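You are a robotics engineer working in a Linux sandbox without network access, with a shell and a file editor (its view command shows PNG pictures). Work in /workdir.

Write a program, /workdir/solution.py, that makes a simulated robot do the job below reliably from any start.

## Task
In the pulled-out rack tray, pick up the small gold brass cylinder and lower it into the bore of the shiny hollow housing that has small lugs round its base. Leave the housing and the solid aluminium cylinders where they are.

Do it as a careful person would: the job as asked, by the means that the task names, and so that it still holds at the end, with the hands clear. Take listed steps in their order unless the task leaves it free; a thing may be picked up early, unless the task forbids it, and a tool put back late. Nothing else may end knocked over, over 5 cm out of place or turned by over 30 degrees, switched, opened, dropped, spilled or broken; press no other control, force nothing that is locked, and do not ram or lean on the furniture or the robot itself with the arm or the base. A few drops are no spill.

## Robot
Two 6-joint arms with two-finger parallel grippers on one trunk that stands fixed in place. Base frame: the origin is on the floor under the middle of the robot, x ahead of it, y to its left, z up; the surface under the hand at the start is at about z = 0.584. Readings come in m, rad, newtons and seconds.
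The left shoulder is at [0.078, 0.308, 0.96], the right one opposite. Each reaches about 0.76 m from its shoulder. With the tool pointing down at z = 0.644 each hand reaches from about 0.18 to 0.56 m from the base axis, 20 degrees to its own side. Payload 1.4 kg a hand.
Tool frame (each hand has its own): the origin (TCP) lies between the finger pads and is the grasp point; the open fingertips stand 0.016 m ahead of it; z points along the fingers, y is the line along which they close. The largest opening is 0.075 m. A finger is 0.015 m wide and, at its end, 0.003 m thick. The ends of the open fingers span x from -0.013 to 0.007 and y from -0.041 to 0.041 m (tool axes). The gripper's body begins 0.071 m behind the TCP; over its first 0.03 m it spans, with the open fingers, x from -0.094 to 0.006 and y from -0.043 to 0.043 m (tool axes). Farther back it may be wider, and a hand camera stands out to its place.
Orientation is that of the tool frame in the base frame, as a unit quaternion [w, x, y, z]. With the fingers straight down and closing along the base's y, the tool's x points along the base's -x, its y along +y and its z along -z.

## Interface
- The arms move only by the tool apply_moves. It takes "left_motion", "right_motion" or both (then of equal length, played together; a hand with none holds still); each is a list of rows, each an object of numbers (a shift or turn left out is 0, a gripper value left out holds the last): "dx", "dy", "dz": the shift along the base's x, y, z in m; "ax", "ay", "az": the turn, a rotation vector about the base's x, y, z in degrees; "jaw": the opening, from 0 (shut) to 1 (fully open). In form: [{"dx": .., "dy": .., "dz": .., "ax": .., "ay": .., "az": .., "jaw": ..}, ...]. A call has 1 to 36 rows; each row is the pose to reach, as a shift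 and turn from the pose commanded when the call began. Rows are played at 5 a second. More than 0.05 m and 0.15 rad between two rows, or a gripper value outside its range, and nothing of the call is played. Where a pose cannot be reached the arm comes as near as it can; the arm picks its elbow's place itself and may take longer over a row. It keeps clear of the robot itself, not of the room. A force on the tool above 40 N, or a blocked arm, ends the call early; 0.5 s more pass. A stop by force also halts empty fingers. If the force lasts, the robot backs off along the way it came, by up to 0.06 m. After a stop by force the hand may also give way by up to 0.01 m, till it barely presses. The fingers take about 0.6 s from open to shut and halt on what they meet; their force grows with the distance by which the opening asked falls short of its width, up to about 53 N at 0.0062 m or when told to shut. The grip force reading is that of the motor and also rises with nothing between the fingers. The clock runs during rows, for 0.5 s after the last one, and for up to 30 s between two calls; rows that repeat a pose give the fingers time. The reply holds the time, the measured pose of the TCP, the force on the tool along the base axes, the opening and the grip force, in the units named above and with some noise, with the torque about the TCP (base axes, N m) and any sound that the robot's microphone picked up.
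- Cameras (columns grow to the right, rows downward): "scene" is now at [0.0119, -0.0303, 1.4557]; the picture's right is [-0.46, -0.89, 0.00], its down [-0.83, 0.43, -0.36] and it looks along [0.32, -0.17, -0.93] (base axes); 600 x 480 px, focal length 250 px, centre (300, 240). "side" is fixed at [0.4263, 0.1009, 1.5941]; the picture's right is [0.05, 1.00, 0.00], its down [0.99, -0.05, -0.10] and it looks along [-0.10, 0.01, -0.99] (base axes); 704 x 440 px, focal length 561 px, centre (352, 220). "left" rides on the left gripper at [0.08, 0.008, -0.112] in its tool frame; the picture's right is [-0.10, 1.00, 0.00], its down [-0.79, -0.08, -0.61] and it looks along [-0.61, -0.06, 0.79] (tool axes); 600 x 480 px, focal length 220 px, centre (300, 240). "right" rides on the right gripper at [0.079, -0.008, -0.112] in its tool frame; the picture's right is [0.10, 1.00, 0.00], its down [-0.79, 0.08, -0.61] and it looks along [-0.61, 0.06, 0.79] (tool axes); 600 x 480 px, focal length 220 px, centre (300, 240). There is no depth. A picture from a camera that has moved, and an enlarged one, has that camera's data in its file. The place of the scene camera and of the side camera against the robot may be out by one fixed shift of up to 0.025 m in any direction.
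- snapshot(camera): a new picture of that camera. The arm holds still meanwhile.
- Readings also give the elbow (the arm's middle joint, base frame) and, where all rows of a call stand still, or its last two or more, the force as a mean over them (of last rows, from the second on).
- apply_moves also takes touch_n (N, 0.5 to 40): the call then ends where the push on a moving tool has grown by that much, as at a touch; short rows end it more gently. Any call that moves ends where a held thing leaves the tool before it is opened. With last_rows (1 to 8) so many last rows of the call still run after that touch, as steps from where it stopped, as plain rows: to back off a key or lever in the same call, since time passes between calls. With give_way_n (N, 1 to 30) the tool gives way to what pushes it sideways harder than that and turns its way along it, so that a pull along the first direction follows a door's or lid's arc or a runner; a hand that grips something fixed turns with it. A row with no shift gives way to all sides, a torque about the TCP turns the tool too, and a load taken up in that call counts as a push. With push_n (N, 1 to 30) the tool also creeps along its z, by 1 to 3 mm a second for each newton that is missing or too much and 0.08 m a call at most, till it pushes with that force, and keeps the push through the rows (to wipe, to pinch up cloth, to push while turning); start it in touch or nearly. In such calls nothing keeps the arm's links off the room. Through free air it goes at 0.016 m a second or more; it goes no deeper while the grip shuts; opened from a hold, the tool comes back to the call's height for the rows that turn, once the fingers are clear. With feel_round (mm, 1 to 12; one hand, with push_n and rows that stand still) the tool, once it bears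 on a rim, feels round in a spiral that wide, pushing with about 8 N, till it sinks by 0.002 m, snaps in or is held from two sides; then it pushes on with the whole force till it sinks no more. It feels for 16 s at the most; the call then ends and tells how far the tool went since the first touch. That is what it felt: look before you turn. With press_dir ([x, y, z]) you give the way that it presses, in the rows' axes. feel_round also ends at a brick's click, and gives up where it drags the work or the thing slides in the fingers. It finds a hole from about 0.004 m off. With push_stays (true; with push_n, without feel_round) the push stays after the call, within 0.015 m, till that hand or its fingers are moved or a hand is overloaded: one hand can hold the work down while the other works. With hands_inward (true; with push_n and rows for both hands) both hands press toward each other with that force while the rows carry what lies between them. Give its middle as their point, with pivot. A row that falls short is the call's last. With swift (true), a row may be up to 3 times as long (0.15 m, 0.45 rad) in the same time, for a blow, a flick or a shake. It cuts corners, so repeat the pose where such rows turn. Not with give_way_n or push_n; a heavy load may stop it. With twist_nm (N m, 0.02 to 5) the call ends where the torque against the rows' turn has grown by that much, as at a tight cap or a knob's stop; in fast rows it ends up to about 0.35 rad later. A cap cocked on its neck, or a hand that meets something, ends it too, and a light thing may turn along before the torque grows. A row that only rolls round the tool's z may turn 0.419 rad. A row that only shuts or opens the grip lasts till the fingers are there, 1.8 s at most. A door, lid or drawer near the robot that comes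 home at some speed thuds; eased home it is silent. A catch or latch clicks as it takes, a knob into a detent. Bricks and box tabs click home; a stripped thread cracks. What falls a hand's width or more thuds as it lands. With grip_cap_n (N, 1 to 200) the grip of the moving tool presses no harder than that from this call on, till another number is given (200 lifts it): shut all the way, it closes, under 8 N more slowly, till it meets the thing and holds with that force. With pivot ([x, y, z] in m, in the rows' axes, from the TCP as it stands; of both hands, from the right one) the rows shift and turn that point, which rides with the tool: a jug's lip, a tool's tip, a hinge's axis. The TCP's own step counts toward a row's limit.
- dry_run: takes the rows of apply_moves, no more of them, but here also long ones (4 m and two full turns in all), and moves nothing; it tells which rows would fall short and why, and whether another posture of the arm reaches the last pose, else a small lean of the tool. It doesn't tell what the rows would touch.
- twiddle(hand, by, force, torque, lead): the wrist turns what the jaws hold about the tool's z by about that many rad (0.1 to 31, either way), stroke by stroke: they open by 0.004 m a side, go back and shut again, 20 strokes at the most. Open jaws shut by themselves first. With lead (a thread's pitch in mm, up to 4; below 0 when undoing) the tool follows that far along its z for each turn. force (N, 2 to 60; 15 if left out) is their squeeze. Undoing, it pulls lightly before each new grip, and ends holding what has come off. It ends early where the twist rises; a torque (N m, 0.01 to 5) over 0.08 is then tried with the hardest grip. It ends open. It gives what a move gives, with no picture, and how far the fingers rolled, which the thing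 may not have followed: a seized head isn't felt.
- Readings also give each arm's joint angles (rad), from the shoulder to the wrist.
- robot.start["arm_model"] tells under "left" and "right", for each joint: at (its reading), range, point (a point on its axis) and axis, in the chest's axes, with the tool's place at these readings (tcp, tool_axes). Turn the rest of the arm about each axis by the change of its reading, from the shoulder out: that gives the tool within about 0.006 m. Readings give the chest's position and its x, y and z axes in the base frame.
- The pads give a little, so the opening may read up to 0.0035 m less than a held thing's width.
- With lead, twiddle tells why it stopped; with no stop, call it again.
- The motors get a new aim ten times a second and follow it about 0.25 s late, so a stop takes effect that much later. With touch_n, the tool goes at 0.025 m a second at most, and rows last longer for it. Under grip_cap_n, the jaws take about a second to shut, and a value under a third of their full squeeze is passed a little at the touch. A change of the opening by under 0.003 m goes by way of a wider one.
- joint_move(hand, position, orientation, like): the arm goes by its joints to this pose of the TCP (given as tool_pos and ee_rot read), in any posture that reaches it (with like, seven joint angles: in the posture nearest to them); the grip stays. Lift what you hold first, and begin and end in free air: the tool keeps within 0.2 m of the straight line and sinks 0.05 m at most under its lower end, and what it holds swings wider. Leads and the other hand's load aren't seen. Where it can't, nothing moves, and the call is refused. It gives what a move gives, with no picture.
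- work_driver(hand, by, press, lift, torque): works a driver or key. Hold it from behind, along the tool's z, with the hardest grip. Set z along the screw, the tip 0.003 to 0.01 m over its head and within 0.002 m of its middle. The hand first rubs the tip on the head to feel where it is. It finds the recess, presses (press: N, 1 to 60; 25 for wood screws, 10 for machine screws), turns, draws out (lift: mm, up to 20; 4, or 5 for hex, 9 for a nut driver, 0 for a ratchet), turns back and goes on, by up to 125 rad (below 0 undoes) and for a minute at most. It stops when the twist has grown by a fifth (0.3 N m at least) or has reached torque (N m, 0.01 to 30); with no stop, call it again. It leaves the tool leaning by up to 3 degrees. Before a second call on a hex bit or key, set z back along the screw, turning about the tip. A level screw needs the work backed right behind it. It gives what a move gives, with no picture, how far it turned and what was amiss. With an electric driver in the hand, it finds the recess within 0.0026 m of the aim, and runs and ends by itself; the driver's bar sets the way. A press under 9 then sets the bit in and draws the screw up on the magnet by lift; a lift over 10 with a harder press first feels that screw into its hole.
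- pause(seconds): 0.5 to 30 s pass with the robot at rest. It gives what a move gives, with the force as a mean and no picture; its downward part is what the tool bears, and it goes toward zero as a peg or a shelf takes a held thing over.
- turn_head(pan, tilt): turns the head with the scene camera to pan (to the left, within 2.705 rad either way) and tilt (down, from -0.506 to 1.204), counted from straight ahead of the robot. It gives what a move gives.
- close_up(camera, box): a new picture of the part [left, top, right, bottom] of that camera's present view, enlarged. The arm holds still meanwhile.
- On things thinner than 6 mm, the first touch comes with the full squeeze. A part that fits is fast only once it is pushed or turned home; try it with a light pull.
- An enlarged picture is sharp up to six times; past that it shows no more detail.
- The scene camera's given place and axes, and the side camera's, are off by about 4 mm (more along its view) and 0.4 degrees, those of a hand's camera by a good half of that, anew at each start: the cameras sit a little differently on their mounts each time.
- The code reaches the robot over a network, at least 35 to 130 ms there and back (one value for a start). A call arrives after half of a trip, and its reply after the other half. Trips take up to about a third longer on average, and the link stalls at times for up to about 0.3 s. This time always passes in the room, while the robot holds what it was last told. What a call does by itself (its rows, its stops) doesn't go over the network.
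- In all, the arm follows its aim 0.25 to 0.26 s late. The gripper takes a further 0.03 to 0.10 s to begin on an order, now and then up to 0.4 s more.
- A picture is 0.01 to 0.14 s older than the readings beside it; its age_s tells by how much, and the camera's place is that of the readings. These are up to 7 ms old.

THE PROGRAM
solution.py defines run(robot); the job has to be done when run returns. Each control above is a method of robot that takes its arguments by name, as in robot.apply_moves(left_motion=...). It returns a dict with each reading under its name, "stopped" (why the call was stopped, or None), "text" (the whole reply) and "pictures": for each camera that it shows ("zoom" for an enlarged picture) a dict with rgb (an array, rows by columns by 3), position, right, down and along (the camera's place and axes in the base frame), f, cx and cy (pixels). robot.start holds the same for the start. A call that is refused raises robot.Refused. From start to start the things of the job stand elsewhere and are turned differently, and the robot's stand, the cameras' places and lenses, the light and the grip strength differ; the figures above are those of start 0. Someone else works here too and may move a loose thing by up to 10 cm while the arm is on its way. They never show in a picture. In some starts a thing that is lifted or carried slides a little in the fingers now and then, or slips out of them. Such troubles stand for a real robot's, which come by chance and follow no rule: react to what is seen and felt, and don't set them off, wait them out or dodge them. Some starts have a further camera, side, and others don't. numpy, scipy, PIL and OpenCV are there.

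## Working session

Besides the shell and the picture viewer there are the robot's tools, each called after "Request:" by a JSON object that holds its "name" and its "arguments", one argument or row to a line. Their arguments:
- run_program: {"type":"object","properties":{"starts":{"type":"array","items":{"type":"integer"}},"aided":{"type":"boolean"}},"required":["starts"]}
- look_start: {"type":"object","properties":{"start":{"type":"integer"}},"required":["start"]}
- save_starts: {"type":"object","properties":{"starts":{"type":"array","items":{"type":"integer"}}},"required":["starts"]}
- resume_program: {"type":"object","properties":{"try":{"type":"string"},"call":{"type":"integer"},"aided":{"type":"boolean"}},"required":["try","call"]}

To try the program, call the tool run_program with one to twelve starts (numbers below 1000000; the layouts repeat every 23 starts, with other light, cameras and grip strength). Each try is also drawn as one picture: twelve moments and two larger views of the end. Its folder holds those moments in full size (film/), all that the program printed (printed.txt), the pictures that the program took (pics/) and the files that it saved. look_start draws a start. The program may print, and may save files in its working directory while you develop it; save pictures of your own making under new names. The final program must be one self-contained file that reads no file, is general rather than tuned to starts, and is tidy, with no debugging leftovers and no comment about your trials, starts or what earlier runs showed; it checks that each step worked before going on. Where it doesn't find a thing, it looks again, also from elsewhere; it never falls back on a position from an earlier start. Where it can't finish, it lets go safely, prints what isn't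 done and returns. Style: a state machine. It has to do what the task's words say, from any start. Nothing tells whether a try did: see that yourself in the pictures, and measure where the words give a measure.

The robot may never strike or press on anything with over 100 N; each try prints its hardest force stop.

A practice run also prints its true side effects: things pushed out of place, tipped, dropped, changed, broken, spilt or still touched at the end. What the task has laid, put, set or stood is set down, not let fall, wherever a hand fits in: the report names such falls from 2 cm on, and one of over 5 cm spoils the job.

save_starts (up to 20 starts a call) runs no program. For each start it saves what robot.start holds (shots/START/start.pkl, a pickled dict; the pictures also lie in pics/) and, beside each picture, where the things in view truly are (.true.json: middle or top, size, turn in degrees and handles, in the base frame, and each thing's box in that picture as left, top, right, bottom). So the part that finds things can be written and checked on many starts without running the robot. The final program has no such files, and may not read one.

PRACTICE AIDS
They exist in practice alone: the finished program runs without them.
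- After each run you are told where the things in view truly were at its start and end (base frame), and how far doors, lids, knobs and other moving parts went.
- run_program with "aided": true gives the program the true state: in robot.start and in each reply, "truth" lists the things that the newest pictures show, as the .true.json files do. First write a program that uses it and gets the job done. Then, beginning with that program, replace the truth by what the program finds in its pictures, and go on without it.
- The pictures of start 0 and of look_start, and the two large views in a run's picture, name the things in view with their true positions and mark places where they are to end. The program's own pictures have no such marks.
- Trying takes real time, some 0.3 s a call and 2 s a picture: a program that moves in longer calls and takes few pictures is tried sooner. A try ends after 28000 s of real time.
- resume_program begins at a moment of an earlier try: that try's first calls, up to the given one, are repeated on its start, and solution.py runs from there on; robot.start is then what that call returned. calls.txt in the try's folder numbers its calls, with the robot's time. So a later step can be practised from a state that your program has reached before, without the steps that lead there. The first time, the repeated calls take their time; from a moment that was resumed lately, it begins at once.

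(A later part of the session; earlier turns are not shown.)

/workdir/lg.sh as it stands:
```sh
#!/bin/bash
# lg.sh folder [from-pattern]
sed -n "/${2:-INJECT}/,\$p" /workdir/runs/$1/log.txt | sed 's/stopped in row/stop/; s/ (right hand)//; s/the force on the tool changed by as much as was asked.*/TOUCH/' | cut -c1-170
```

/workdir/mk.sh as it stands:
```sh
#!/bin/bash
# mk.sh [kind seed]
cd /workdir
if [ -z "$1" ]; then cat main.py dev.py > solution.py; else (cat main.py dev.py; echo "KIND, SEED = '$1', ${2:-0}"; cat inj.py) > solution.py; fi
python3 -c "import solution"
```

```bash
cd /workdir && sed -n 820,1200p main.py; cat dev.py inj.py
```

```text
    def see_housing_below(self, view, may_be_hidden=False):
        """The housing near its last place, or None. Under the billet it may be hidden, but not gone."""
        rim = self.hand.tip + turn_onto(UP, self.housing.axis) @ (self.housing.point - self.hand.tip)
        housing = self.eyes.follow_housing(view, Sighting(rim, self.housing.axis))
        if housing:
            self.housing = Sighting(self.levelled(housing.point, housing.axis), housing.axis)
        elif may_be_hidden and apart(self.held_billet().point, rim, self.housing.axis) < BILLET_R:
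            return Sighting(rim, self.housing.axis)
        return housing

    # -- planning

    def easy_spot(self):
        """The place on the mat where the working hand is most at ease."""
        return self.tray.nearest(self.hand.own(EASY_REACH), 0.15)

    def pick_poses(self, grasp, billet, margin=REACH_MARGINS[0]):
        """Over the billet, at it with reach to spare either way, and lifted."""
        tip, rotation = grasp.pose(billet)
        spare = margin * unit(self.hand.reach_to(tip))
        over = at_z(tip, max(tip[2] + 0.04, CARRY_Z - 0.01))
        return [(over, rotation), (tip - spare, rotation), (tip + spare, rotation),
                self.hand.against_sag(at_z(tip, max(tip[2], CARRY_Z)) + spare, rotation)]

    def room(self, points, with_floor):
        """How near these points come to the housing and, if asked, to all else on the mat."""
        height = points[:, 2] - MAT_Z
        housing_radius = np.interp(height, [0.014, 0.041], [HOUSING_R, RIM_OUTER + 0.003])
        beside = np.linalg.norm((points - self.housing.point)[:, :2], axis=1) - housing_radius
        if with_floor:
            beside = np.minimum(beside, self.floor.room(points))
        return float(np.min(np.maximum(beside, height - HOUSING_H)))

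    def room_at(self, tip, rotation, opening, with_floor):
        """The room for the open hand in this pose, and for the wrist in front of the rack."""
        wrist = tip + rotation @ (WRIST - TIP)
        return min(self.room(hand_points(tip, rotation, opening), with_floor), self.tray.to_rack(wrist) - WRIST_TO_RACK)

    def room_for(self, grasp, billet):
        """The room for the hand at the billet, and for the camera's sight of a standing one."""
        tip, rotation = grasp.pose(billet)
        room = self.room_at(tip, rotation, grasp.opening, with_floor=not billet.upright)
        if billet.upright and not in_bore(billet.point, self.housing):
            sight = np.linspace(billet.point, tip + rotation @ (CAMERA - TIP), 15)
            room = min(room, self.room(sight, with_floor=False))
        return room

    def heading_over_housing(self, lean, margin):
        """A heading with which the hand can work at the housing with that much reach to spare."""
        rim = self.housing.point
        out, inward = self.hand.reach_to(rim), -self.hand.outward
        for heading in (bearing(out), bearing(out) + 20 * inward, *(inward * turn for turn in (50, 60, 70, 80, -60))):
            rotation = attitude(heading, lean + 200 * margin)
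            poses = [self.hand.against_sag(at_z(rim + margin * unit(out), CARRY_Z), attitude(heading, lean))]
            poses += [(at_z(rim - [margin, 0, 0], z), rotation) for z in (CARRY_Z + margin, SEATED_Z - 0.01)]
            if self.hand.reaches(poses[self.hand.holds_billet():]):
                return heading
        return None

    def standing_grasps(self):
        """First those whose lean also serves at the housing; the others need a stop on the way."""
        out, offered = self.hand.facing(self.billet.point), set()
        for margin, lean in chain(product(REACH_MARGINS, GOOD_LEANS), product(REACH_MARGINS, AWKWARD_LEANS),
                                  product([None], GOOD_LEANS + AWKWARD_LEANS)):
            if lean not in offered and (margin is None or self.heading_over_housing(lean, margin) is not None):
                offered.add(lean)
                yield from (Grasp(out + turn, lean) for turn in (0, 20, -20, 45, -45, 70, -70, 100, -100))

    def choose_grasp(self):
        """The first untried grasp with room and reach to spare, else the roomiest in reach, else None."""
        billet = self.billet
        tried = [grasp for grasp, place in self.failed_grasps if apart(place, billet.point) < 0.04]
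        tight = []
        for grasp in self.standing_grasps() if billet.upright else righting_grasps(billet) + shifting_grasps(billet):
            room = self.room_for(grasp, billet)
            if room < -0.025 or any(map(grasp.resembles, tried)):
                continue
            if room > AMPLE_ROOM and self.hand.reaches(self.pick_poses(grasp, billet)):
                return grasp
            tight.append((min(room, AMPLE_ROOM) // 0.003, grasp))
        tight.sort(key=lambda entry: -entry[0])
        return next((grasp for _, grasp in tight if self.hand.reaches(self.pick_poses(grasp, billet, 0.002))), None)

    def is_handy(self, billet):
        """Whether a billet put down like this stands, or could be stood up from there."""
        return billet.upright or any(
            self.room_for(grasp, billet) > 2 * AMPLE_ROOM and self.hand.reaches(self.pick_poses(grasp, billet)[:3])
            for grasp in righting_grasps(billet))

    def resting_lean(self):
        """The lean that has the held billet on its end if the hand can go so far, else on its side."""
        axis = self.held.axis * -math.copysign(1, self.held.axis[2])
        on_end = math.degrees(math.atan2(-axis[0], -axis[2]))
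        lean = float(np.clip(on_end, *LEAN_RANGE))
        if angle_between(attitude(0, lean) @ axis, UP) < SELF_RIGHTING_TILT:
            return lean
        return 0 if abs(axis[1]) > 0.7 else on_end - math.copysign(90, on_end)

    def resting_poses(self):
        """Poses of the hand and of the billet put down: the roomy ones first, then the easy ones."""
        lean, held = self.resting_lean(), billet_points(self.held) - TIP
        ticks = np.linspace(-0.12, 0.12, 9)
        ranked = []
        for dx, dy, turn in product(ticks[2:], ticks, (0, 30, -30, 60, -60)):
            spot = self.easy_spot() + [dx, dy, 0]
            rotation = attitude(self.hand.facing(spot) + turn, lean)
            points = held @ rotation.T
            tip = spot - at_z(points.mean(axis=0), points[:, 2].min())
            room = min(self.room_at(tip, rotation, self.grasp.opening, with_floor=True),
                       self.room(spot[None], with_floor=True) - 0.05, 0.025)
            axis = rotation @ self.held.axis
            billet = Sighting(tip + points.mean(axis=0), axis * math.copysign(1, axis[2]))
            ranked.append((math.hypot(dx, dy) + 0.001 * abs(turn) - 10 * room, (tip, rotation, billet)))
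        return [entry for _, entry in sorted(ranked, key=lambda entry: entry[0])]

    def line_up(self, billet, housing, height):
        """The hand's pose that has the billet on the bore's axis, its foot that high over the rim."""
        turn = turn_onto(billet.axis, housing.axis) if angle_between(billet.axis, housing.axis) > 1.5 else np.eye(3)
        tip = housing.along(height) + turn @ (self.hand.tip - billet.along(-BILLET_H / 2))
        return self.levelled(tip, housing.axis), turn @ self.hand.rotation

    # -- states

    def locate(self):
        """Finds the tray before any arm moves, turning the head for more views if need be."""
        views = [View(camera, self.robot.start["pictures"][camera]) for camera in ("left", "right", "scene")]
        self.tray = find_tray(views)
        for pan in (0, -35, 35):
            if self.tray is None:
                self.robot.turn_head(pan=math.radians(pan), tilt=math.radians(HEAD_TILT))
                views.append(self.eyes.look("scene"))
                self.tray = find_tray(views)
        if self.tray is None:
            return self.fail("the tray was not found")
        return self.make_room if self.hand.outward * self.tray.near_half[1] > 0 else self.change_hands()

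    def make_room(self):
        """Takes the idle hand aside as far as the rack allows, and turns the head toward the work."""
        idle = self.idle_hand
        places = [idle.own(PARKING - [0, less, 0]) for less in np.arange(0, 0.3, 0.02)]
        parking = next((place for place in places if self.tray.to_rack(place) > TRAVEL_TO_RACK), places[-1])
        if idle.outward * (parking[1] - idle.tip[1]) > 0.05:
            idle.settle(parking, attitude(0, 0), within=0.02, pace=0.03)
        if idle.outward * (parking[1] - idle.tip[1]) > 0.1:
            return self.fail(f"the {idle.side} arm could not be moved aside")
        self.robot.turn_head(pan=math.radians(bearing(self.tray.near_half)), tilt=math.radians(HEAD_TILT))
        return self.survey

    def survey(self):
        """Finds both things afresh, and hands the job over if they lie on the other arm's side."""
        self.hand.rise()
        self.hand.set_opening(FULL_OPENING)
        self.floor = Floor(self.tray)
        billet = housing = None
        for view in self.views(HIGH_LOOK_Z):
            if view.camera == self.hand.side:
                self.floor.add(view)
            in_view = self.eyes.find_housing(view, self.tray)
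            housing, billet = housing or in_view, billet or self.eyes.find_billet(view, self.tray, in_view)
            if billet and housing:
                if self.idle_hand.outward * (billet.point[1] + housing.point[1]) / 2 > 0.05:
                    return self.change_hands()
                billet.axis = turn_onto(housing.axis, UP) @ billet.axis
                billet.point[2] += (RIM_Z - housing.point[2] if in_bore(billet.point, housing) else
                                    MAT_Z - billet_points(billet)[:, 2].min())
                self.billet, self.housing = billet, Sighting(at_z(housing.point, RIM_Z), UP)
                return self.inspect if self.heading_over_housing(GOOD_LEANS[0], 0.03) is None else self.plan
        return self.fail("the housing was not found" if billet else "it was not found")

    def inspect(self):
        """Looks closely at a housing that seems to stand at the edge of the arm's reach."""
        from_afar = self.housing.point
        beside = from_afar + 0.07 * unit(across(self.easy_spot() - from_afar))
        self.hand.travel(at_z(beside, CARRY_Z + 0.02), attitude(self.hand.facing(beside), 0))
        self.see_housing_below(self.look())
        error = across(self.housing.point - from_afar)
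        if np.linalg.norm(error) < 0.045:
            self.billet.point += error
            self.floor.cells += error
        return self.plan

    def plan(self):
        """Chooses a grasp that is in reach and has room, and brings the hand over the billet."""
        self.hand.rise()
        self.grasp = self.choose_grasp()
        if self.grasp is None:
            return self.fail("the hand cannot get at it where it is")
        self.hand.set_opening(self.grasp.opening)
        self.hand.travel(*self.pick_poses(self.grasp, self.billet)[0])
        return self.approach

    def approach(self):
        """Brings the open fingers down round the billet, looking before each step."""
        planned = self.billet
        for attempt in range(8):
            view = self.look()
            housing = self.see_housing_below(view) if apart(self.billet.point, self.housing.point) < 0.12 else None
            billet = self.eyes.find_billet(view, self.tray, housing)
            if billet is None or billet.upright != planned.upright:
                return self.try_other_grasp(self.survey)
            up = housing.axis if housing else billet.axis if billet.upright else UP
            self.billet = Sighting(self.levelled(billet.point, up), turn_onto(up, UP) @ billet.axis)
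            if apart(self.billet.point, planned.point) > 0.03 or abs(self.billet.axis @ planned.axis) < 0.9:
                return self.plan
            tip, rotation = self.grasp.pose(billet)
            if in_bore(billet.point, housing):
                over_rim = (hand_points(tip, rotation, self.grasp.opening) - housing.point) @ up
                tip = tip - min(over_rim.min(), 0) * up
            over = billet_points(billet)[:, 2].max() - tip[2] + 0.014
            tip = self.levelled(tip, up)
            ahead, aside, height = (self.hand.tip - tip) @ turn_about(UP, self.grasp.heading)
            askew = angle_between(rotation[:, 1], self.hand.rotation[:, 1])
            slack = 0.0006 * attempt
            if abs(ahead) < 0.002 + slack and abs(aside) < 0.006 and -0.004 < height < 0.0005 + slack and askew < 6:
                self.note_held(billet)
                return self.grip
            if self.hand.stopped or self.hand.pressing:
                break
            if height > over + 0.012 or abs(ahead) > 0.01 or abs(aside) > 0.007 or askew > 8:
                self.hand.rise(tip[2] + over)
                self.hand.settle(tip + over * UP, rotation, pace=0.012)
            else:
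                self.hand.settle(tip, rotation, within=0.002, pace=0.005, touch_n=BLOCKED_FORCE + 4)
        return self.try_other_grasp(self.plan)

    def grip(self):
        """Shuts the fingers; their opening tells whether they have the billet."""
        self.hand.set_opening(0)
        if self.hand.holds_billet():
            self.failed_grasps.clear()
            return self.lift
        self.hand.set_opening(self.grasp.opening)
        return self.try_other_grasp(self.survey)

    def lift(self):
        """Raises the billet clear of the other things and looks how it sits in the fingers."""
        top, rotation = at_z(self.hand.tip, max(CARRY_Z, self.hand.tip[2] + 0.02)), self.hand.rotation
        self.hand.move(*self.hand.against_sag(self.hand.tip + 0.01 * UP, rotation), pace=0.008)
        if self.hand.holds_billet():
            self.hand.settle(top, rotation, within=0.006, pace=0.015)
        if not self.hand.holds_billet():
            return self.survey
        self.see_held(self.look())
        return self.carry if self.billet.upright else self.put_down

    def carry(self):
        """Takes the billet over the housing, or puts it down for a new grasp if this one won't do."""
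        self.hand.rise()
        billet = self.held_billet()
        depth = (billet.along(BILLET_H / 2) - self.hand.tip) @ billet.axis
        if depth < 0.006 or abs(self.resting_lean() - self.grasp.lean) > ASKEW_TILT:
            return self.put_down
        for margin in (*REACH_MARGINS, -0.008):
            heading = self.heading_over_housing(self.grasp.lean, margin)
            if heading is not None:
                height = CARRY_Z + max(GRIP_DEPTH - depth, 0)
                self.hand.travel(at_z(self.housing.point, height), attitude(heading, self.grasp.lean))
                return self.align if self.hand.holds_billet() else self.survey
        return self.put_down

    def put_down(self):
        """Sets the billet on bare mat and lets go of it."""
        self.hand.rise()
        for tip, rotation, billet in self.resting_poses():
            over, under = (at_z(tip, CARRY_Z), rotation), (tip - 0.02 * UP, rotation)
            if self.is_handy(billet) and self.hand.reaches([over, under]):
                self.hand.travel(*over)
                break
        else:
            tip, rotation = at_z(self.hand.tip, SEATED_Z), self.hand.rotation
        if self.hand.holds_billet():
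            self.hand.settle(tip + 0.02 * UP, rotation, within=0.006, pace=0.012)
        before = np.inf
        while self.hand.holds_billet() and self.hand.tip[2] < before - 0.002:
            before = self.hand.tip[2]
            self.hand.lower_by_feel(min(before, tip[2]) - 0.015)
        self.hand.set_opening(self.grasp.opening)
        return self.withdraw if self.trouble else self.survey

    def align(self):
        """Brings the billet's foot just over the middle of the bore, its axis along the bore's."""
        aimed, housing = self.housing.point, None
        for attempt in range(7):
            view = self.look()
            housing = self.see_housing_below(view, may_be_hidden=housing is not None)
            if housing is None:
                if attempt:
                    return self.seek_housing
                self.hand.move(self.hand.tip + 0.06 * unit(across(self.easy_spot() - self.hand.tip)), pace=0.015)
                continue
            billet = self.see_held(view)
            if apart(self.housing.point, aimed) > 0.035:
                return self.carry
            foot, slack = billet.along(-BILLET_H / 2), 1 + 0.25 * attempt
            sideways, height = apart(foot, housing.point, housing.axis), (foot - housing.point) @ housing.axis
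            if sideways < 0.002 * slack and height < 0.018 and angle_between(billet.axis, housing.axis) < 2.5 * slack:
                return self.insert
            self.hand.settle(*self.line_up(billet, housing, 0.012), within=0.0015, pace=0.008)
            if not self.hand.holds_billet():
                return self.survey
        return self.carry

    def seek_housing(self):
        """Looks round for a housing that is no longer where it was."""
        for view in chain([self.eyes.look("scene")], self.views(LOW_LOOK_Z)):
            if not self.hand.holds_billet():
                return self.survey
            housing = self.eyes.find_housing(view, self.tray)
            if housing:
                self.housing = Sighting(at_z(housing.point, RIM_Z), UP)
                return self.carry
        return self.fail("the housing was not found again")

    def insert(self):
        """Lowers the billet by feel, and believes a touch only if the picture shows it seated."""
        self.hand.lower_by_feel(self.hand.tip[2] - 0.026)
        for attempt in range(7):
            if not self.hand.holds_billet():
                return self.survey
            touched, view = self.hand.stopped, self.look()
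            housing = self.see_housing_below(view, may_be_hidden=True)
            if housing is None:
                break
            billet = self.see_held(view, housing)
            foot = billet.along(-BILLET_H / 2)
            sideways, depth = apart(foot, housing.point, housing.axis), (housing.point - foot) @ housing.axis
            if touched and depth > SEAT_DEPTH - 0.005:
                return self.release
            if sideways > 0.009:
                break
            if sideways > 0.002 + 0.001 * attempt:
                self.hand.move(*self.line_up(billet, housing, (0.005 if touched else -0.002) - depth), pace=0.004)
            else:
                self.hand.lower_by_feel(self.hand.tip[2] - (SEAT_DEPTH - depth) - 0.02)
        self.hand.rise()
        return self.align if self.hand.holds_billet() else self.survey

    def release(self):
        """Lets go and draws the fingers out; were they to spread against the bore, they would lift the housing."""
        seated = self.hand.tip
        self.hand.set_opening(RELEASE_OPENING)
        if self.hand.opening < RELEASE_OPENING - 0.0012:
            self.hand.set_opening(self.hand.opening)
        self.hand.move(self.hand.tip + 0.03 * UP, pace=0.006)
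        self.hand.set_opening(FULL_OPENING)
        if self.hand.opening < SIDE_OPENING:
            self.hand.move(seated, pace=0.004)
            self.hand.lower_by_feel(seated[2] - 0.03)
            return self.release
        self.hand.rise()
        return self.verify

    def verify(self):
        """Looks from above whether the billet stands on its seat."""
        for view in chain([self.look()], self.views(LOW_LOOK_Z)):
            housing = self.see_housing_below(view) if view.camera == self.hand.side else None
            billet = housing and self.eyes.follow_billet(view, seated_in(housing), housing)
            if billet:
                self.done = abs((billet.point - seated_in(housing).point) @ housing.axis) < 0.005
                break
        return self.withdraw if self.done else self.survey

    def give_up(self):
        """Leaves the job unfinished, with nothing in the hand."""
        return self.put_down if self.hand.holds_billet() else self.withdraw

    def withdraw(self):
        """Takes the hand up and away from the work."""
        if self.tray:
            self.go_to_lookout(LOOKOUTS[0], HIGH_LOOK_Z)
        return None


def run(robot):
    Job(robot).run()


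# ---- development log
def _f(v, k=1e3): return np.round(np.asarray(v) * k, 1).tolist()
def _s(s): return None if s is None else f"p{_f(s.point)} ax{_f(s.axis, 57.3)} sup {s.support:.2f}"
def _wrap(cls, name):
    f = getattr(cls, name)
    def g(self, view, *a, **k):
        r = f(self, view, *a, **k); print(f"    {name} {view.camera} {_s(r)}"); return r
    setattr(cls, name, g)
for _n in ("find_billet", "find_housing", "follow_housing", "follow_billet"): _wrap(Eyes, _n)
_STATES = []
def _state(name):
    f = getattr(Job, name)
    def g(self):
        _STATES.append(name); print(name, '(call %d)' % self.robot.n, self.grasp if name == 'approach' else (self.hand.side, self.tray) if name == 'make_room' else ''); return f(self)
    g.__name__ = name
    setattr(Job, name, g)
for _n in "locate make_room survey inspect plan approach grip lift carry put_down align seek_housing insert release verify give_up withdraw".split(): _state(_n)
class _Robot:
    def __init__(s, r): s.r = r; s.start = r.start; s.Refused = r.Refused; s.n = 0; s.notes = []
    def __getattr__(s, name):
        def g(**k):
            s.n += 1
            r = getattr(s.r, name)(**k)
            if name == 'apply_moves':
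                sd = 'right' if 'right_motion' in k else 'left'
                row = k[sd + '_motion'][-1]
                extra = ' | '.join(r['text'].split('head pan')[1].split('\n')[1:])
                extra = ' | '.join(e for e in extra.split(' | ') if 'stops so far' not in e)
                if extra.strip() and 'as much as was asked' not in extra: s.notes.append(f"#{s.n} " + extra[:110])
                print(f"  #{s.n}{sd[0]} t{r['t']} d{_f([row[x] for x in ('dx','dy','dz')])} a{_f([row[x] for x in ('ax','ay','az')],1)} {'T' if 'touch_n' in k else ''} -> {_f(r[sd + '_tool_pos'])} w{r[sd + '_grip_width']} F{r[sd + '_force']} {extra[:100]}")
            if name == 'snapshot' and 'truth' in r:
                print('    truth', [(t['centre'], t.get('tilt'), t.get('yaw')) for t in r['truth'] if 'brass' in t['name'] or 'housing' in t['name']])
            return r
        return g
_see = Job.see_held
def _see_held(self, view, housing=None):
    b = _see(self, view, housing)
    print('    foot-rim', _f(self.levelled(b.along(-BILLET_H / 2), self.housing.axis) - self.housing.point), 'angle %.1f' % angle_between(b.axis, self.housing.axis), 'held', _f(self.held.point), _f(self.held.axis, 1e2))
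    return b
Job.see_held = _see_held
def run(robot):
    import sys, io, contextlib, traceback
    r = _Robot(robot); log = io.StringIO()
    try:
        with contextlib.redirect_stdout(log): Job(r).run()
    except Exception:
        log.write(traceback.format_exc()); print(traceback.format_exc()[-700:])
    open('log.txt', 'w').write(log.getvalue())
    print(' '.join(_STATES)); print('\n'.join(r.notes)[:700]); print(log.getvalue().strip().split('\n')[-1])

# ---- development fault injection (drops the billet once)
_lift = Job.lift
def _inject(self):
    nxt = _lift(self)
    if getattr(self, 'injected', False) or not self.hand.holds_billet(): return nxt
    self.injected = True
    rng = np.random.default_rng(int(abs(self.robot.start['right_tool_pos'][0]) * 1e4) + SEED)
    a = rng.uniform(0, 360); way = turn_about(UP, a)[:, 0]
    if KIND == 'housing':
        for _ in range(100):
            spot = self.housing.point + rng.uniform(0.05, 0.1) * turn_about(UP, rng.uniform(0, 360))[:, 0]
            if spot[0] > 0.24 and apart(self.tray.nearest(spot, 0.04), spot) < 1e-3: break
        print('INJECT', _f(spot - self.housing.point)); _STATES.append('MOVED%s' % _f(spot - self.housing.point)[:2])
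        self.housing.point = spot
        return nxt
    if KIND == 'rim':
        spot = self.housing.point + (rng.uniform(0.012, 0.045) if SEED < 10 else rng.uniform(0.033, 0.055)) * way
        spot[0] = max(spot[0], 0.235)
        h = self.heading_over_housing(self.grasp.lean, 0.0) or -40 * self.hand.outward
        self.hand.travel(at_z(spot, CARRY_Z), attitude(h, self.grasp.lean))
    elif KIND == 'carry':
        h = self.heading_over_housing(self.grasp.lean, 0.0) or -40 * self.hand.outward
        step = self.hand.step_to(at_z(self.housing.point, CARRY_Z), attitude(h, self.grasp.lean))
        n = int(np.clip(math.ceil(max(np.linalg.norm(step[:3]) / 0.02, np.linalg.norm(step[3:]) / 5)), 1, 35))
        sh = np.linspace(0, 1, n + 1)[1:]; sh = sh - 0.06 * np.sin(2 * math.pi * sh)
        rows = self.hand.rows(np.outer(sh, step)); k = int(n * rng.uniform(0.3, 0.75))
        for r in rows[self.hand.side + '_motion'][k:]: r['jaw'] = 0.7
        self.hand.read(self.robot.apply_moves(**rows)); spot = np.array([k, n, 0]) / 1e3
    else:
        for _ in range(200):
            spot = np.array([rng.uniform(0.27, 0.52), self.hand.outward * rng.uniform(0.03, 0.36), 0.66])
            if 0.11 < apart(spot, self.housing.point) < 0.25 and self.floor.room(spot[None])[0] > 0.04: break
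        h = self.hand.facing(spot)
        rot = turn_about(way, 38) @ attitude(h, self.grasp.lean)
        for _ in range(12):
            if self.hand.reaches([(at_z(spot, CARRY_Z), rot), (spot, rot)]) and rot[2, 2] < -0.65: break
            way = turn_about(UP, 30) @ way; rot = turn_about(way, 38) @ attitude(h, self.grasp.lean)
        self.hand.travel(at_z(spot, CARRY_Z), rot); self.hand.move(at_z(spot, 0.645), rot)
    print('INJECT', _f(spot)); _STATES.append('DROP')
    self.hand.set_opening(FULL_OPENING)
    return self.survey
_inject.__name__ = 'lift'
Job.lift = _inject
```

```bash
cd /workdir && ./mk.sh && wc -l solution.py
```

```text
1245 solution.py
```

Request:
{"name": "run_program", "arguments": {
  "starts": [14,37,60,83],
  "aided": true
}}

```text
start 14: the program ran to its end; ended at 72 s after 87 calls; force stops 0; side effects: none; picture: runs/042_start14/film.png
truly, at the start (base frame, m): 40 x 55 mm brass billet middle [0.383, 0.192, 0.611], turned -106.0 degrees; machined housing middle [0.264, 0.074, 0.612], turned 58.0 degrees; 120 x 57 mm aluminium disc middle [0.46, 0.383, 0.612], turned -130.0 degrees
truly, at the end (base frame, m): 40 x 55 mm brass billet middle [0.263, 0.075, 0.624], turned -150.0 degrees; machined housing middle [0.264, 0.074, 0.612], turned 58.0 degrees; 120 x 57 mm aluminium disc middle [0.46, 0.383, 0.612], turned -130.0 degrees
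truly, parts that move: upper middle rack drawer slides from 0 (shut) to 527 (open) mm: 527 at the start, 527 to 527 on the way, 527 at the end
locate make_room survey plan approach survey plan approach grip lift carry align insert release verify withdraw

Done: the brass cylinder stands in the housing's bore.

start 37: the program ran to its end; ended at 111 s after 136 calls; force stops 0; side effects: none; picture: runs/042_start37/film.png
truly, at the start (base frame, m): 40 x 55 mm brass billet middle [0.383, 0.192, 0.611], turned -106.0 degrees; machined housing middle [0.264, 0.074, 0.612], turned 58.0 degrees; 120 x 57 mm aluminium disc middle [0.46, 0.383, 0.612], turned -130.0 degrees
truly, at the end (base frame, m): 40 x 55 mm brass billet middle [0.266, 0.073, 0.624], turned -133.0 degrees; machined housing middle [0.264, 0.074, 0.612], turned 57.0 degrees; 120 x 57 mm aluminium disc middle [0.46, 0.383, 0.612], turned -130.0 degrees
truly, parts that move: upper middle rack drawer slides from 0 (shut) to 527 (open) mm: 527 at the start, 527 to 527 on the way, 527 at the end
locate make_room survey plan approach survey plan approach grip lift survey plan approach grip lift survey plan approach grip lift carry align insert release verify withdraw
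#51 stopped in row 6 (left hand): the held thing left the tool; the commanded pose is now the measured one
#79 stopped in row 7 (left hand): the held thing left the tool; the commanded pose is now the measured one
Done: the brass cylinder stands in the housing's bore.

start 60: the program ran to its end; ended at 54 s after 66 calls; force stops 0; side effects: none; picture: runs/042_start60/film.png
truly, at the start (base frame, m): 40 x 55 mm brass billet middle [0.383, 0.192, 0.611], turned -106.0 degrees; machined housing middle [0.264, 0.074, 0.612], turned 58.0 degrees; 120 x 57 mm aluminium disc middle [0.46, 0.383, 0.612], turned -130.0 degrees; upper middle rack drawer middle [0.676, 0.314, 0.576], slid to 0.527 (shut 0.0, open 0.527); 114 x 57 mm aluminium disc middle [0.72, 0.264, 0.612], turned 22.0 degrees
truly, at the end (base frame, m): 40 x 55 mm brass billet middle [0.263, 0.075, 0.624], turned -155.0 degrees; machined housing middle [0.264, 0.074, 0.612], turned 58.0 degrees; 120 x 57 mm aluminium disc middle [0.46, 0.383, 0.612], turned -130.0 degrees
truly, parts that move: upper middle rack drawer slides from 0 (shut) to 527 (open) mm: 527 at the start, 527 to 527 on the way, 527 at the end
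locate make_room survey plan approach grip lift carry align insert release verify withdraw

Done: the brass cylinder stands in the housing's bore.

start 83: the program ran to its end; ended at 58 s after 80 calls; force stops 0; side effects: none; picture: runs/042_start83/film.png
truly, at the start (base frame, m): 40 x 55 mm brass billet middle [0.383, 0.192, 0.611], turned -106.0 degrees; machined housing middle [0.264, 0.074, 0.612], turned 58.0 degrees; 120 x 57 mm aluminium disc middle [0.46, 0.383, 0.612], turned -130.0 degrees
truly, at the end (base frame, m): 40 x 55 mm brass billet middle [0.263, 0.076, 0.624], turned -155.0 degrees; machined housing middle [0.263, 0.076, 0.612], turned 57.0 degrees; 120 x 57 mm aluminium disc middle [0.46, 0.383, 0.612], turned -130.0 degrees
truly, parts that move: upper middle rack drawer slides from 0 (shut) to 527 (open) mm: 527 at the start, 527 to 527 on the way, 527 at the end
locate make_room survey inspect plan approach grip lift carry align insert release verify withdraw

Done: the brass cylinder stands in the housing's bore.
```

```bash
cd /workdir && ./lg.sh 042_start14 locate | head -90
```

```text
locate (call 0) 
make_room (call 0) ('left', Tray(middle=array([0.67 , 0.32 , 0.584]), axes=array([[ 0.70710678,  0.70710678,  0.        ],
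       [ 0.70710678, -0.70710678, -0.        ]])))
  #1r t2.4 d[24.6, -138.1, 36.0] a[0.1, 0.5, -0.2]  -> [299.9, -138.5, 984.2] w0.0748 F[2.4, 2.2, 0.9] 
survey (call 2) 
  #3l t5.1 d[0.0, 0.0, 0.0] a[0.0, 0.0, 0.0]  -> [271.2, 288.3, 953.3] w0.0747 F[-0.2, 0.6, -0.1] 
    truth [([0.383, 0.192, 0.611], 0, -106.0), ([0.264, 0.074, 0.612], 0, 58.0)]
    find_housing left p[264.6, 80.2, 636.0] ax[0.5, -0.2, 57.3] sup 0.75
    find_billet left p[384.3, 198.0, 605.3] ax[0.9, -0.8, 57.3] sup 1.00
plan (call 9) 
  #14l t9.7 d[0.0, 0.0, 0.0] a[0.0, 0.0, 0.0]  -> [271.2, 288.3, 953.3] w0.0638 F[-0.8, -0.5, 0.2] 
  #16l t12.9 d[108.1, -89.0, -242.1] a[-1.9, -11.8, -17.6]  -> [377.7, 200.4, 713.3] w0.0638 F[-2.4, 0.5, 1.7] 
approach (call 16) Grasp(heading=-17.465354008873085, lean=12, by_ends=False)
    truth [([0.383, 0.192, 0.611], 0, -106.0), ([0.264, 0.074, 0.612], 0, 58.0)]
    find_billet left p[386.9, 191.9, 607.4] ax[0.5, -0.5, 57.3] sup 1.00
  #19l t15.2 d[4.9, -7.8, -48.9] a[-0.0, -0.3, -0.3]  -> [383.3, 191.1, 664.6] w0.0638 F[-2.0, 1.4, 4.0] 
    truth [([0.408, 0.111, 0.611], 0, -111.0), ([0.264, 0.074, 0.612], 0, 58.0)]
    find_billet left None
survey (call 21) 
  #22l t18.3 d[0.0, 0.0, 56.6] a[0.0, 0.0, 0.0]  -> [384.2, 191.0, 715.2] w0.0638 F[2.6, 0.3, -3.2] 
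  #23l t19.9 d[0.0, 0.0, 0.0] a[0.0, 0.0, 0.0]  -> [383.2, 191.2, 715.8] w0.075 F[3.1, -0.5, -2.9] 
  #24l t20.9 d[0.0, 0.0, 5.4] a[0.0, 0.0, 0.0]  -> [384.2, 190.8, 721.6] w0.075 F[3.3, -0.4, -2.6] 
  #26l t23.6 d[-3.1, 54.7, 194.4] a[2.8, 11.8, 8.3]  -> [378.9, 244.9, 914.4] w0.075 F[-3.3, 1.0, -2.0] 
    truth [([0.408, 0.111, 0.611], 0, -111.0), ([0.264, 0.074, 0.612], 0, 58.0)]
    find_housing left p[266.5, 79.3, 637.2] ax[0.5, -0.1, 57.3] sup 0.74
    find_billet left p[410.1, 116.1, 606.3] ax[0.7, -0.9, 57.3] sup 1.00
plan (call 32) 
  #37l t28.0 d[0.0, 0.0, 0.0] a[0.0, 0.0, 0.0]  -> [379.6, 244.6, 916.4] w0.0641 F[-1.9, 1.2, -0.9] 
  #39l t30.9 d[25.8, -126.4, -205.2] a[-3.7, -12.0, -18.0]  -> [406.1, 121.1, 716.1] w0.0641 F[-2.6, 2.2, 2.2] 
approach (call 39) Grasp(heading=-27.714573509727376, lean=12, by_ends=False)
    truth [([0.408, 0.111, 0.611], 0, -111.0), ([0.264, 0.074, 0.612], 0, 58.0)]
    find_billet left p[411.7, 108.5, 608.3] ax[0.2, -0.4, 57.3] sup 1.00
  #42l t33.1 d[1.3, -10.9, -50.8] a[0.2, 0.5, -0.6]  -> [408.0, 109.1, 666.3] w0.0641 F[-2.3, 1.6, 2.4] 
    truth [([0.408, 0.111, 0.611], 0, -111.0), ([0.264, 0.074, 0.612], 0, 58.0)]
    find_billet left p[411.2, 108.2, 608.2] ax[0.3, -0.4, 57.3] sup 1.00
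  #45l t35.3 d[-1.2, 1.1, -29.3] a[0.0, 0.2, 0.3] T -> [406.5, 109.6, 637.1] w0.0641 F[-2.8, 1.0, 2.4] 
    truth [([0.408, 0.111, 0.611], 0, -111.0), ([0.264, 0.074, 0.612], 0, 58.0)]
    find_billet left p[411.2, 108.1, 608.0] ax[0.4, -0.5, 57.3] sup 1.00
grip (call 47) 
  #48l t37.4 d[0.0, 0.0, 0.0] a[0.0, 0.0, 0.0]  -> [408.5, 107.9, 636.9] w0.0394 F[-2.9, 1.2, 3.1] 
lift (call 48) 
  #49l t39.2 d[15.9, -8.7, 31.8] a[-1.6, -3.0, 0.0]  -> [406.3, 109.1, 646.0] w0.0394 F[1.4, -0.6, -9.3] 
  #50l t41.2 d[2.3, -1.3, 75.5] a[-0.1, -0.2, 0.0]  -> [411.2, 106.9, 721.0] w0.0394 F[1.1, -0.8, -8.3] 
    truth [([0.41, 0.11, 0.694], 0, -111.0), ([0.264, 0.074, 0.612], 0, 58.0)]
    follow_billet left p[414.7, 107.7, 692.1] ax[0.7, -0.6, 57.3] sup 0.96
    foot-rim [147.9, 28.7, 24.6] angle 0.9 held [3.4, 2.3, 28.9] [-22.4, -0.3, -97.5]
carry (call 52) 
  #57l t44.4 d[-153.2, -23.8, -8.6] a[1.3, 0.1, -38.8]  -> [264.7, 85.6, 721.7] w0.0394 F[3.3, -1.9, -7.8] 
align (call 57) 
    truth [([0.265, 0.09, 0.695], 1, -149.0), ([0.264, 0.074, 0.612], 0, 58.0)]
    follow_housing left p[266.2, 68.7, 638.9] ax[-0.4, 0.7, 57.3] sup 0.70
    follow_billet left p[268.1, 84.6, 692.8] ax[-0.3, -1.6, 57.3] sup 0.99
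    foot-rim [2.2, 16.4, 26.6] angle 2.3 held [3.9, 2.4, 28.8] [-23.3, -0.6, -97.2]
  #61l t47.0 d[-2.4, -14.7, -13.9] a[-2.5, -0.1, -0.1]  -> [264.4, 69.9, 713.5] w0.0394 F[-0.4, 0.4, -3.4] 
  #62l t48.1 d[-2.1, 1.7, -6.6] a[0.5, 0.8, 0.6]  -> [260.2, 73.2, 706.0] w0.0394 F[-1.2, 3.1, -2.3] 
    truth [([0.261, 0.077, 0.68], 1, -150.0), ([0.264, 0.074, 0.612], 0, 58.0)]
    follow_housing left p[265.6, 68.7, 639.0] ax[-0.0, 0.6, 57.3] sup 0.71
    follow_billet left p[263.2, 71.2, 677.3] ax[-0.0, 0.4, 57.3] sup 0.93
    foot-rim [-2.3, 2.2, 10.8] angle 0.3 held [3.9, 2.1, 28.6] [-23.2, -0.4, -97.3]
  #66l t50.4 d[2.4, -2.3, 1.5] a[-0.0, -0.0, 0.0]  -> [263.4, 69.5, 707.7] w0.0394 F[-1.3, 2.3, -3.3] 
  #67l t51.4 d[-0.9, 1.6, -0.6] a[0.5, 0.3, 0.1]  -> [263.6, 69.8, 707.7] w0.0394 F[-0.3, 1.5, -3.5] 
    truth [([0.264, 0.074, 0.681], 2, -150.0), ([0.264, 0.074, 0.612], 0, 58.0)]
    follow_housing left p[265.8, 68.9, 638.9] ax[-0.1, 0.6, 57.3] sup 0.71
    follow_billet left p[266.7, 67.8, 678.9] ax[-0.4, 0.8, 57.3] sup 0.94
    foot-rim [1.1, -1.6, 12.5] angle 0.3 held [4.2, 2.2, 28.6] [-23.2, -0.6, -97.3]
insert (call 70) 
  #71l t54.9 d[0.0, 0.0, -26.0] a[0.0, 0.0, 0.0] T -> [261.8, 72.0, 682.0] w0.0394 F[-1.6, 2.3, -3.1] 
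    truth [([0.262, 0.076, 0.655], 1, -150.0), ([0.264, 0.074, 0.612], 0, 58.0)]
    follow_housing left p[265.8, 69.5, 638.8] ax[-0.1, 0.3, 57.3] sup 0.67
    follow_billet left p[264.6, 69.9, 651.8] ax[0.3, -0.5, 57.3] sup 0.98
    foot-rim [-1.4, 0.7, -14.5] angle 0.9 held [4.0, 2.0, 30.1] [-24.4, -0.7, -97.0]
  #75l t58.8 d[0.0, 0.0, -49.5] a[0.0, 0.0, 0.0] T -> [262.0, 71.5, 650.1] w0.0394 F[0.0, 0.3, 0.5] stop 10 (left hand): TOUCH
    truth [([0.263, 0.075, 0.624], 1, -150.0), ([0.264, 0.074, 0.612], 0, 57.0)]
    follow_housing left p[265.7, 69.8, 638.6] ax[0.0, 0.0, 57.3] sup 0.60
    follow_billet left p[265.2, 69.4, 621.0] ax[-0.2, 1.0, 57.3] sup 1.00
    foot-rim [-0.4, -0.9, -45.0] angle 1.0 held [3.7, 2.3, 29.0] [-21.8, -0.4, -97.6]
release (call 78) 
  #79l t62.1 d[0.0, 0.0, 0.0] a[0.0, 0.0, 0.0]  -> [262.0, 71.5, 650.1] w0.0436 F[0.6, -0.7, 0.8] 
  #80l t64.1 d[0.0, 0.0, 30.0] a[0.0, 0.0, 0.0]  -> [262.6, 71.6, 677.0] w0.0436 F[0.9, -1.4, -2.8] 
  #81l t65.7 d[0.0, 0.0, 0.0] a[0.0, 0.0, 0.0]  -> [261.7, 72.3, 676.8] w0.075 F[0.6, -2.1, -2.8] 
  #82l t67.1 d[0.0, 0.0, 44.3] a[0.0, 0.0, 0.0]  -> [262.5, 71.6, 721.1] w0.075 F[2.0, -1.0, -2.8] 
verify (call 82) 
    truth [([0.263, 0.075, 0.624], 0, -150.0), ([0.264, 0.074, 0.612], 0, 58.0)]
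    follow_housing left p[265.7, 69.7, 639.2] ax[-0.1, -0.1, 57.3] sup 0.73
    follow_billet left p[265.2, 69.5, 621.2] ax[-0.0, 0.7, 57.3] sup 1.00
withdraw (call 85) 
  #87l t71.7 d[118.6, 173.9, 194.9] a[8.9, 10.8, 56.1]  -> [378.8, 243.8, 919.6] w0.075 F[-3.7, 0.8, -0.3] 
Done: the brass cylinder stands in the housing's bore.
```

View /workdir/runs/042_start14/film.png

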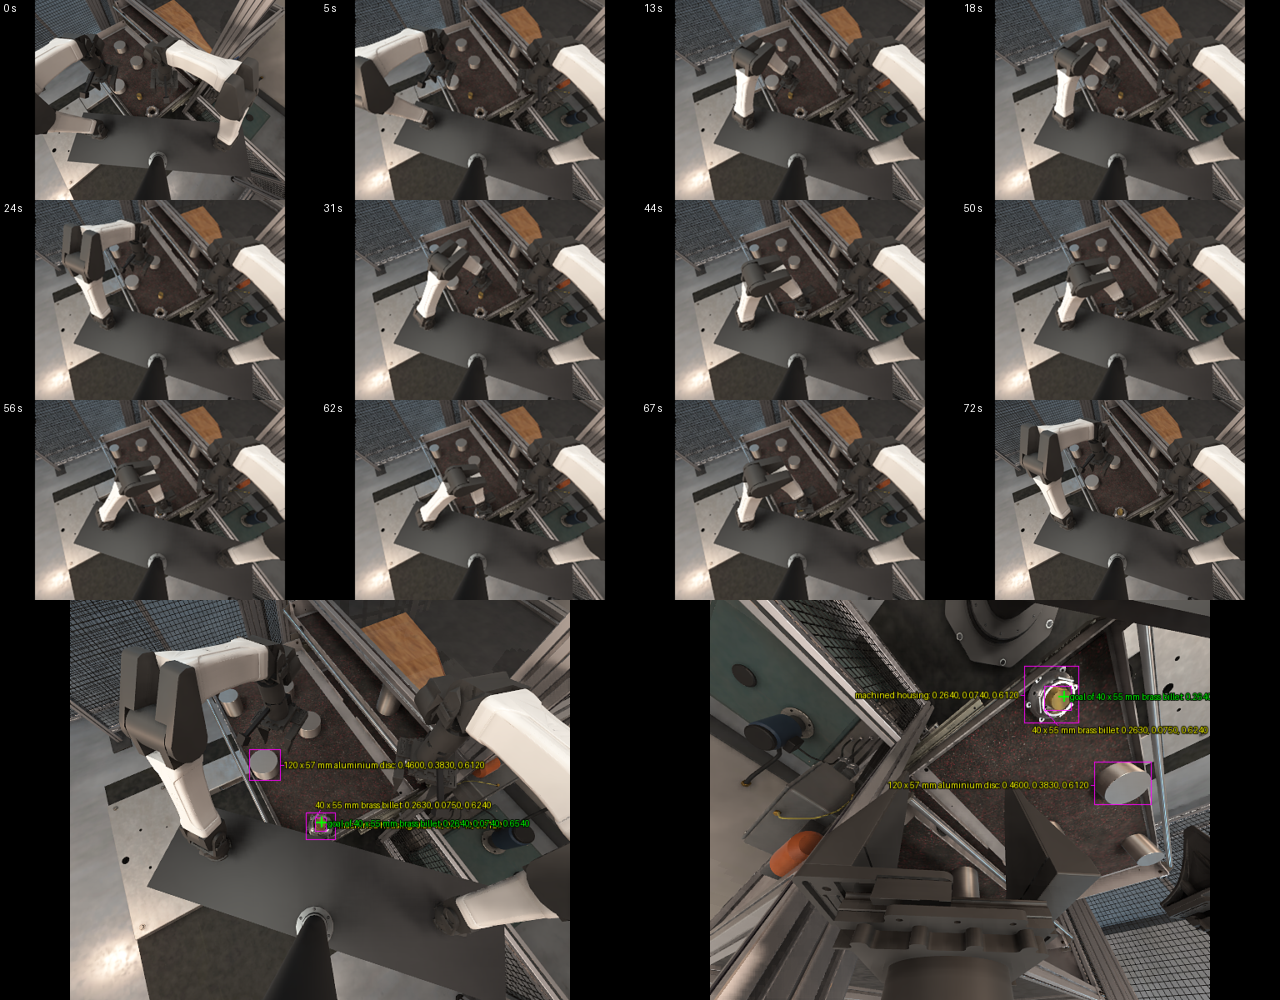

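```bash
cd /workdir && ./lg.sh 042_start83 locate | head -100; ls runs | tail -20
```

```text
locate (call 0) 
make_room (call 0) ('left', Tray(middle=array([0.68 , 0.32 , 0.584]), axes=array([[ 0.70710678,  0.70710678,  0.        ],
       [ 0.70710678, -0.70710678, -0.        ]])))
  #1r t2.6 d[26.2, -126.7, 92.4] a[-0.5, -0.1, -0.2]  -> [298.2, -140.4, 981.6] w0.0753 F[-0.3, -0.1, -3.0] 
survey (call 2) 
  #3l t5.2 d[0.0, 0.0, 0.0] a[0.0, 0.0, 0.0]  -> [383.9, 342.3, 933.3] w0.0751 F[0.3, 0.2, 0.5] 
    truth [([0.383, 0.192, 0.611], 0, -106.0), ([0.264, 0.074, 0.612], 0, 58.0)]
    find_housing left p[258.3, 78.1, 644.1] ax[0.7, -0.2, 57.3] sup 0.73
    find_billet left p[377.0, 195.9, 613.9] ax[0.9, -0.8, 57.3] sup 1.00
inspect (call 20) 
  #22l t11.9 d[-71.1, -221.2, -191.3] a[0.5, 0.1, -34.7]  -> [311.5, 122.4, 743.7] w0.0751 F[-2.8, 2.0, 2.2] 
    truth [([0.383, 0.192, 0.611], 0, -106.0), ([0.264, 0.074, 0.612], 0, 58.0)]
    follow_housing left p[259.8, 74.3, 645.9] ax[0.2, 0.0, 57.3] sup 0.68
plan (call 24) 
  #29l t15.0 d[0.0, 0.0, 0.0] a[0.0, 0.0, 0.0]  -> [311.7, 122.5, 743.8] w0.0639 F[-2.5, 1.7, 1.5] 
  #31l t16.9 d[62.0, 71.0, -32.6] a[-4.9, -10.9, 16.3]  -> [379.6, 189.6, 712.7] w0.0639 F[0.9, -1.0, 2.5] 
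approach (call 31) Grasp(heading=-18.7014642624251, lean=12, by_ends=False)
    truth [([0.383, 0.192, 0.611], 0, -106.0), ([0.264, 0.074, 0.612], 0, 58.0)]
    find_billet left p[378.9, 193.5, 614.2] ax[0.6, -0.3, 57.3] sup 1.00
  #34l t18.9 d[-4.9, 5.1, -41.6] a[-0.3, 0.4, 0.4]  -> [370.6, 195.5, 671.3] w0.0639 F[-4.1, -0.1, 4.0] 
  #35l t19.9 d[4.1, -0.8, -0.2] a[-0.2, -0.0, -0.2]  -> [375.6, 194.4, 670.5] w0.0639 F[-1.5, -0.6, 1.6] 
    truth [([0.383, 0.192, 0.611], 0, -106.0), ([0.264, 0.074, 0.612], 0, 58.0)]
    find_billet left p[378.6, 192.8, 614.3] ax[0.6, -0.2, 57.3] sup 1.00
  #38l t22.1 d[-1.6, -0.0, -27.5] a[-0.3, 0.1, -0.2] T -> [372.1, 196.8, 644.1] w0.0639 F[-3.3, 0.8, 3.4] 
  #39l t22.9 d[1.9, -2.4, -1.1] a[-0.3, -0.4, 0.0] T -> [375.3, 194.3, 642.0] w0.0639 F[-1.6, 0.5, 3.0] 
    truth [([0.383, 0.192, 0.611], 0, -106.0), ([0.264, 0.074, 0.612], 0, 58.0)]
    find_billet left p[378.5, 192.5, 614.1] ax[0.6, -0.3, 57.3] sup 1.00
grip (call 41) 
  #42l t24.9 d[0.0, 0.0, 0.0] a[0.0, 0.0, 0.0]  -> [376.2, 193.4, 642.4] w0.0395 F[0.0, -0.1, 3.8] 
lift (call 42) 
  #43l t26.6 d[14.4, -4.9, 25.4] a[-0.9, -2.7, -0.0]  -> [373.4, 193.9, 650.7] w0.0395 F[0.7, -0.5, -8.3] 
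  #44l t28.4 d[2.9, -0.5, 70.7] a[-0.2, -0.5, 0.1]  -> [377.7, 193.7, 722.3] w0.0395 F[1.7, -0.9, -8.8] 
    truth [([0.383, 0.192, 0.69], 0, -106.0), ([0.264, 0.074, 0.612], 0, 58.0)]
    follow_billet left p[380.5, 192.5, 693.7] ax[0.9, -0.3, 57.3] sup 0.89
    foot-rim [120.2, 118.3, 20.5] angle 0.7 held [3.3, -0.1, 28.6] [-23.5, -0.7, -97.2]
carry (call 46) 
  #51l t32.0 d[-124.8, -119.5, -4.1] a[1.6, -0.0, -49.6]  -> [262.0, 78.3, 721.7] w0.0395 F[1.0, -0.6, -6.7] 
align (call 51) 
    truth [([0.266, 0.076, 0.689], 1, -155.0), ([0.264, 0.074, 0.612], 0, 58.0)]
    follow_housing left p[260.7, 73.7, 646.1] ax[0.2, 0.4, 57.3] sup 0.70
    follow_billet left p[263.1, 74.5, 693.2] ax[0.1, -1.3, 57.3] sup 0.88
    foot-rim [2.3, 1.2, 19.6] angle 1.7 held [2.2, -0.4, 28.7] [-23.4, -0.8, -97.2]
  #55l t34.6 d[-2.2, 0.4, -7.8] a[-1.7, 0.2, -0.0]  -> [260.4, 76.9, 718.2] w0.0395 F[-2.3, 0.9, -3.3] 
  #56l t35.6 d[-0.6, 1.9, -4.4] a[0.0, 0.3, 0.2]  -> [258.5, 79.3, 715.3] w0.0395 F[-0.9, -0.6, -3.1] 
    truth [([0.262, 0.075, 0.683], 1, -155.0), ([0.264, 0.074, 0.612], 0, 58.0)]
    follow_housing left p[261.4, 74.5, 645.7] ax[0.4, 0.6, 57.3] sup 0.70
    follow_billet left p[259.8, 74.6, 686.9] ax[-0.1, 0.3, 57.3] sup 0.82
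    foot-rim [-1.7, -0.2, 13.7] angle 0.5 held [2.1, -0.3, 28.7] [-23.7, -0.9, -97.2]
insert (call 59) 
  #60l t39.1 d[0.0, 0.0, -26.0] a[0.0, 0.0, 0.0] T -> [256.7, 82.3, 688.8] w0.0395 F[-0.6, 1.0, -2.8] 
    truth [([0.26, 0.078, 0.657], 1, -155.0), ([0.264, 0.074, 0.612], 0, 58.0)]
    follow_housing left p[261.4, 74.7, 645.5] ax[0.7, 0.3, 57.3] sup 0.63
    follow_billet left p[258.5, 77.6, 660.4] ax[0.5, -0.3, 57.3] sup 0.88
    foot-rim [-3.0, 3.1, -12.5] angle 0.7 held [1.7, 0.2, 28.7] [-24.2, -0.6, -97.0]
  #64l t41.5 d[3.2, -3.3, -1.7] a[-0.0, -0.0, 0.0]  -> [259.9, 79.4, 686.6] w0.0395 F[-2.9, 1.9, -3.5] 
    truth [([0.263, 0.075, 0.654], 1, -155.0), ([0.264, 0.074, 0.612], 0, 58.0)]
    follow_housing left p[261.1, 74.5, 645.3] ax[0.5, 0.5, 57.3] sup 0.65
    follow_billet left p[261.0, 74.8, 658.2] ax[0.3, -0.1, 57.3] sup 0.81
    foot-rim [-0.1, 0.4, -14.6] angle 0.6 held [2.1, -0.4, 28.7] [-23.9, -0.6, -97.1]
  #68l t45.5 d[0.0, 0.0, -49.4] a[0.0, 0.0, 0.0] T -> [259.9, 78.1, 656.1] w0.0395 F[-0.4, -0.9, 0.2] stop 11 (left hand): TOUCH
    truth [([0.264, 0.075, 0.624], 0, -155.0), ([0.264, 0.074, 0.612], 0, 58.0)]
    follow_housing left p[260.7, 74.8, 644.9] ax[0.8, 0.0, 57.3] sup 0.58
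    follow_billet left p[261.2, 73.8, 627.2] ax[0.0, 1.0, 57.3] sup 0.85
    foot-rim [1.1, -1.5, -45.2] angle 1.3 held [2.5, -0.0, 29.2] [-21.9, -0.4, -97.6]
release (call 71) 
  #72l t48.6 d[0.0, 0.0, 0.0] a[0.0, 0.0, 0.0]  -> [261.2, 74.7, 656.3] w0.0438 F[0.4, -0.8, -0.5] 
  #73l t50.6 d[0.0, 0.0, 30.0] a[0.0, 0.0, 0.0]  -> [258.5, 78.5, 684.0] w0.0438 F[1.8, -1.3, -3.4] 
  #74l t52.2 d[0.0, 0.0, 0.0] a[0.0, 0.0, 0.0]  -> [258.3, 78.8, 683.9] w0.0746 F[0.9, -0.9, -2.9] 
  #75l t53.6 d[0.0, 0.0, 37.2] a[0.0, 0.0, 0.0]  -> [258.9, 77.5, 720.8] w0.0746 F[1.7, -0.6, -2.7] 
verify (call 75) 
    truth [([0.263, 0.076, 0.624], 0, -155.0), ([0.263, 0.076, 0.612], 0, 57.0)]
    follow_housing left p[260.1, 76.1, 645.8] ax[0.6, 0.2, 57.3] sup 0.70
    follow_billet left p[260.2, 75.1, 628.3] ax[0.2, 0.8, 57.3] sup 1.00
withdraw (call 78) 
  #80l t58.2 d[127.2, 163.1, 195.2] a[9.6, 10.1, 57.7]  -> [383.8, 240.3, 920.1] w0.0746 F[-4.2, -0.6, -0.4] 
Done: the brass cylinder stands in the housing's bore.
036_start124
036_start125
036_start126
036_start138
037_start0
038_start12
038_start13
038_start14
038_start15
038_start16
038_start17
038_start18
038_start19
038_start20
038_start21
038_start22
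042_start14
042_start37
042_start60
042_start83
```

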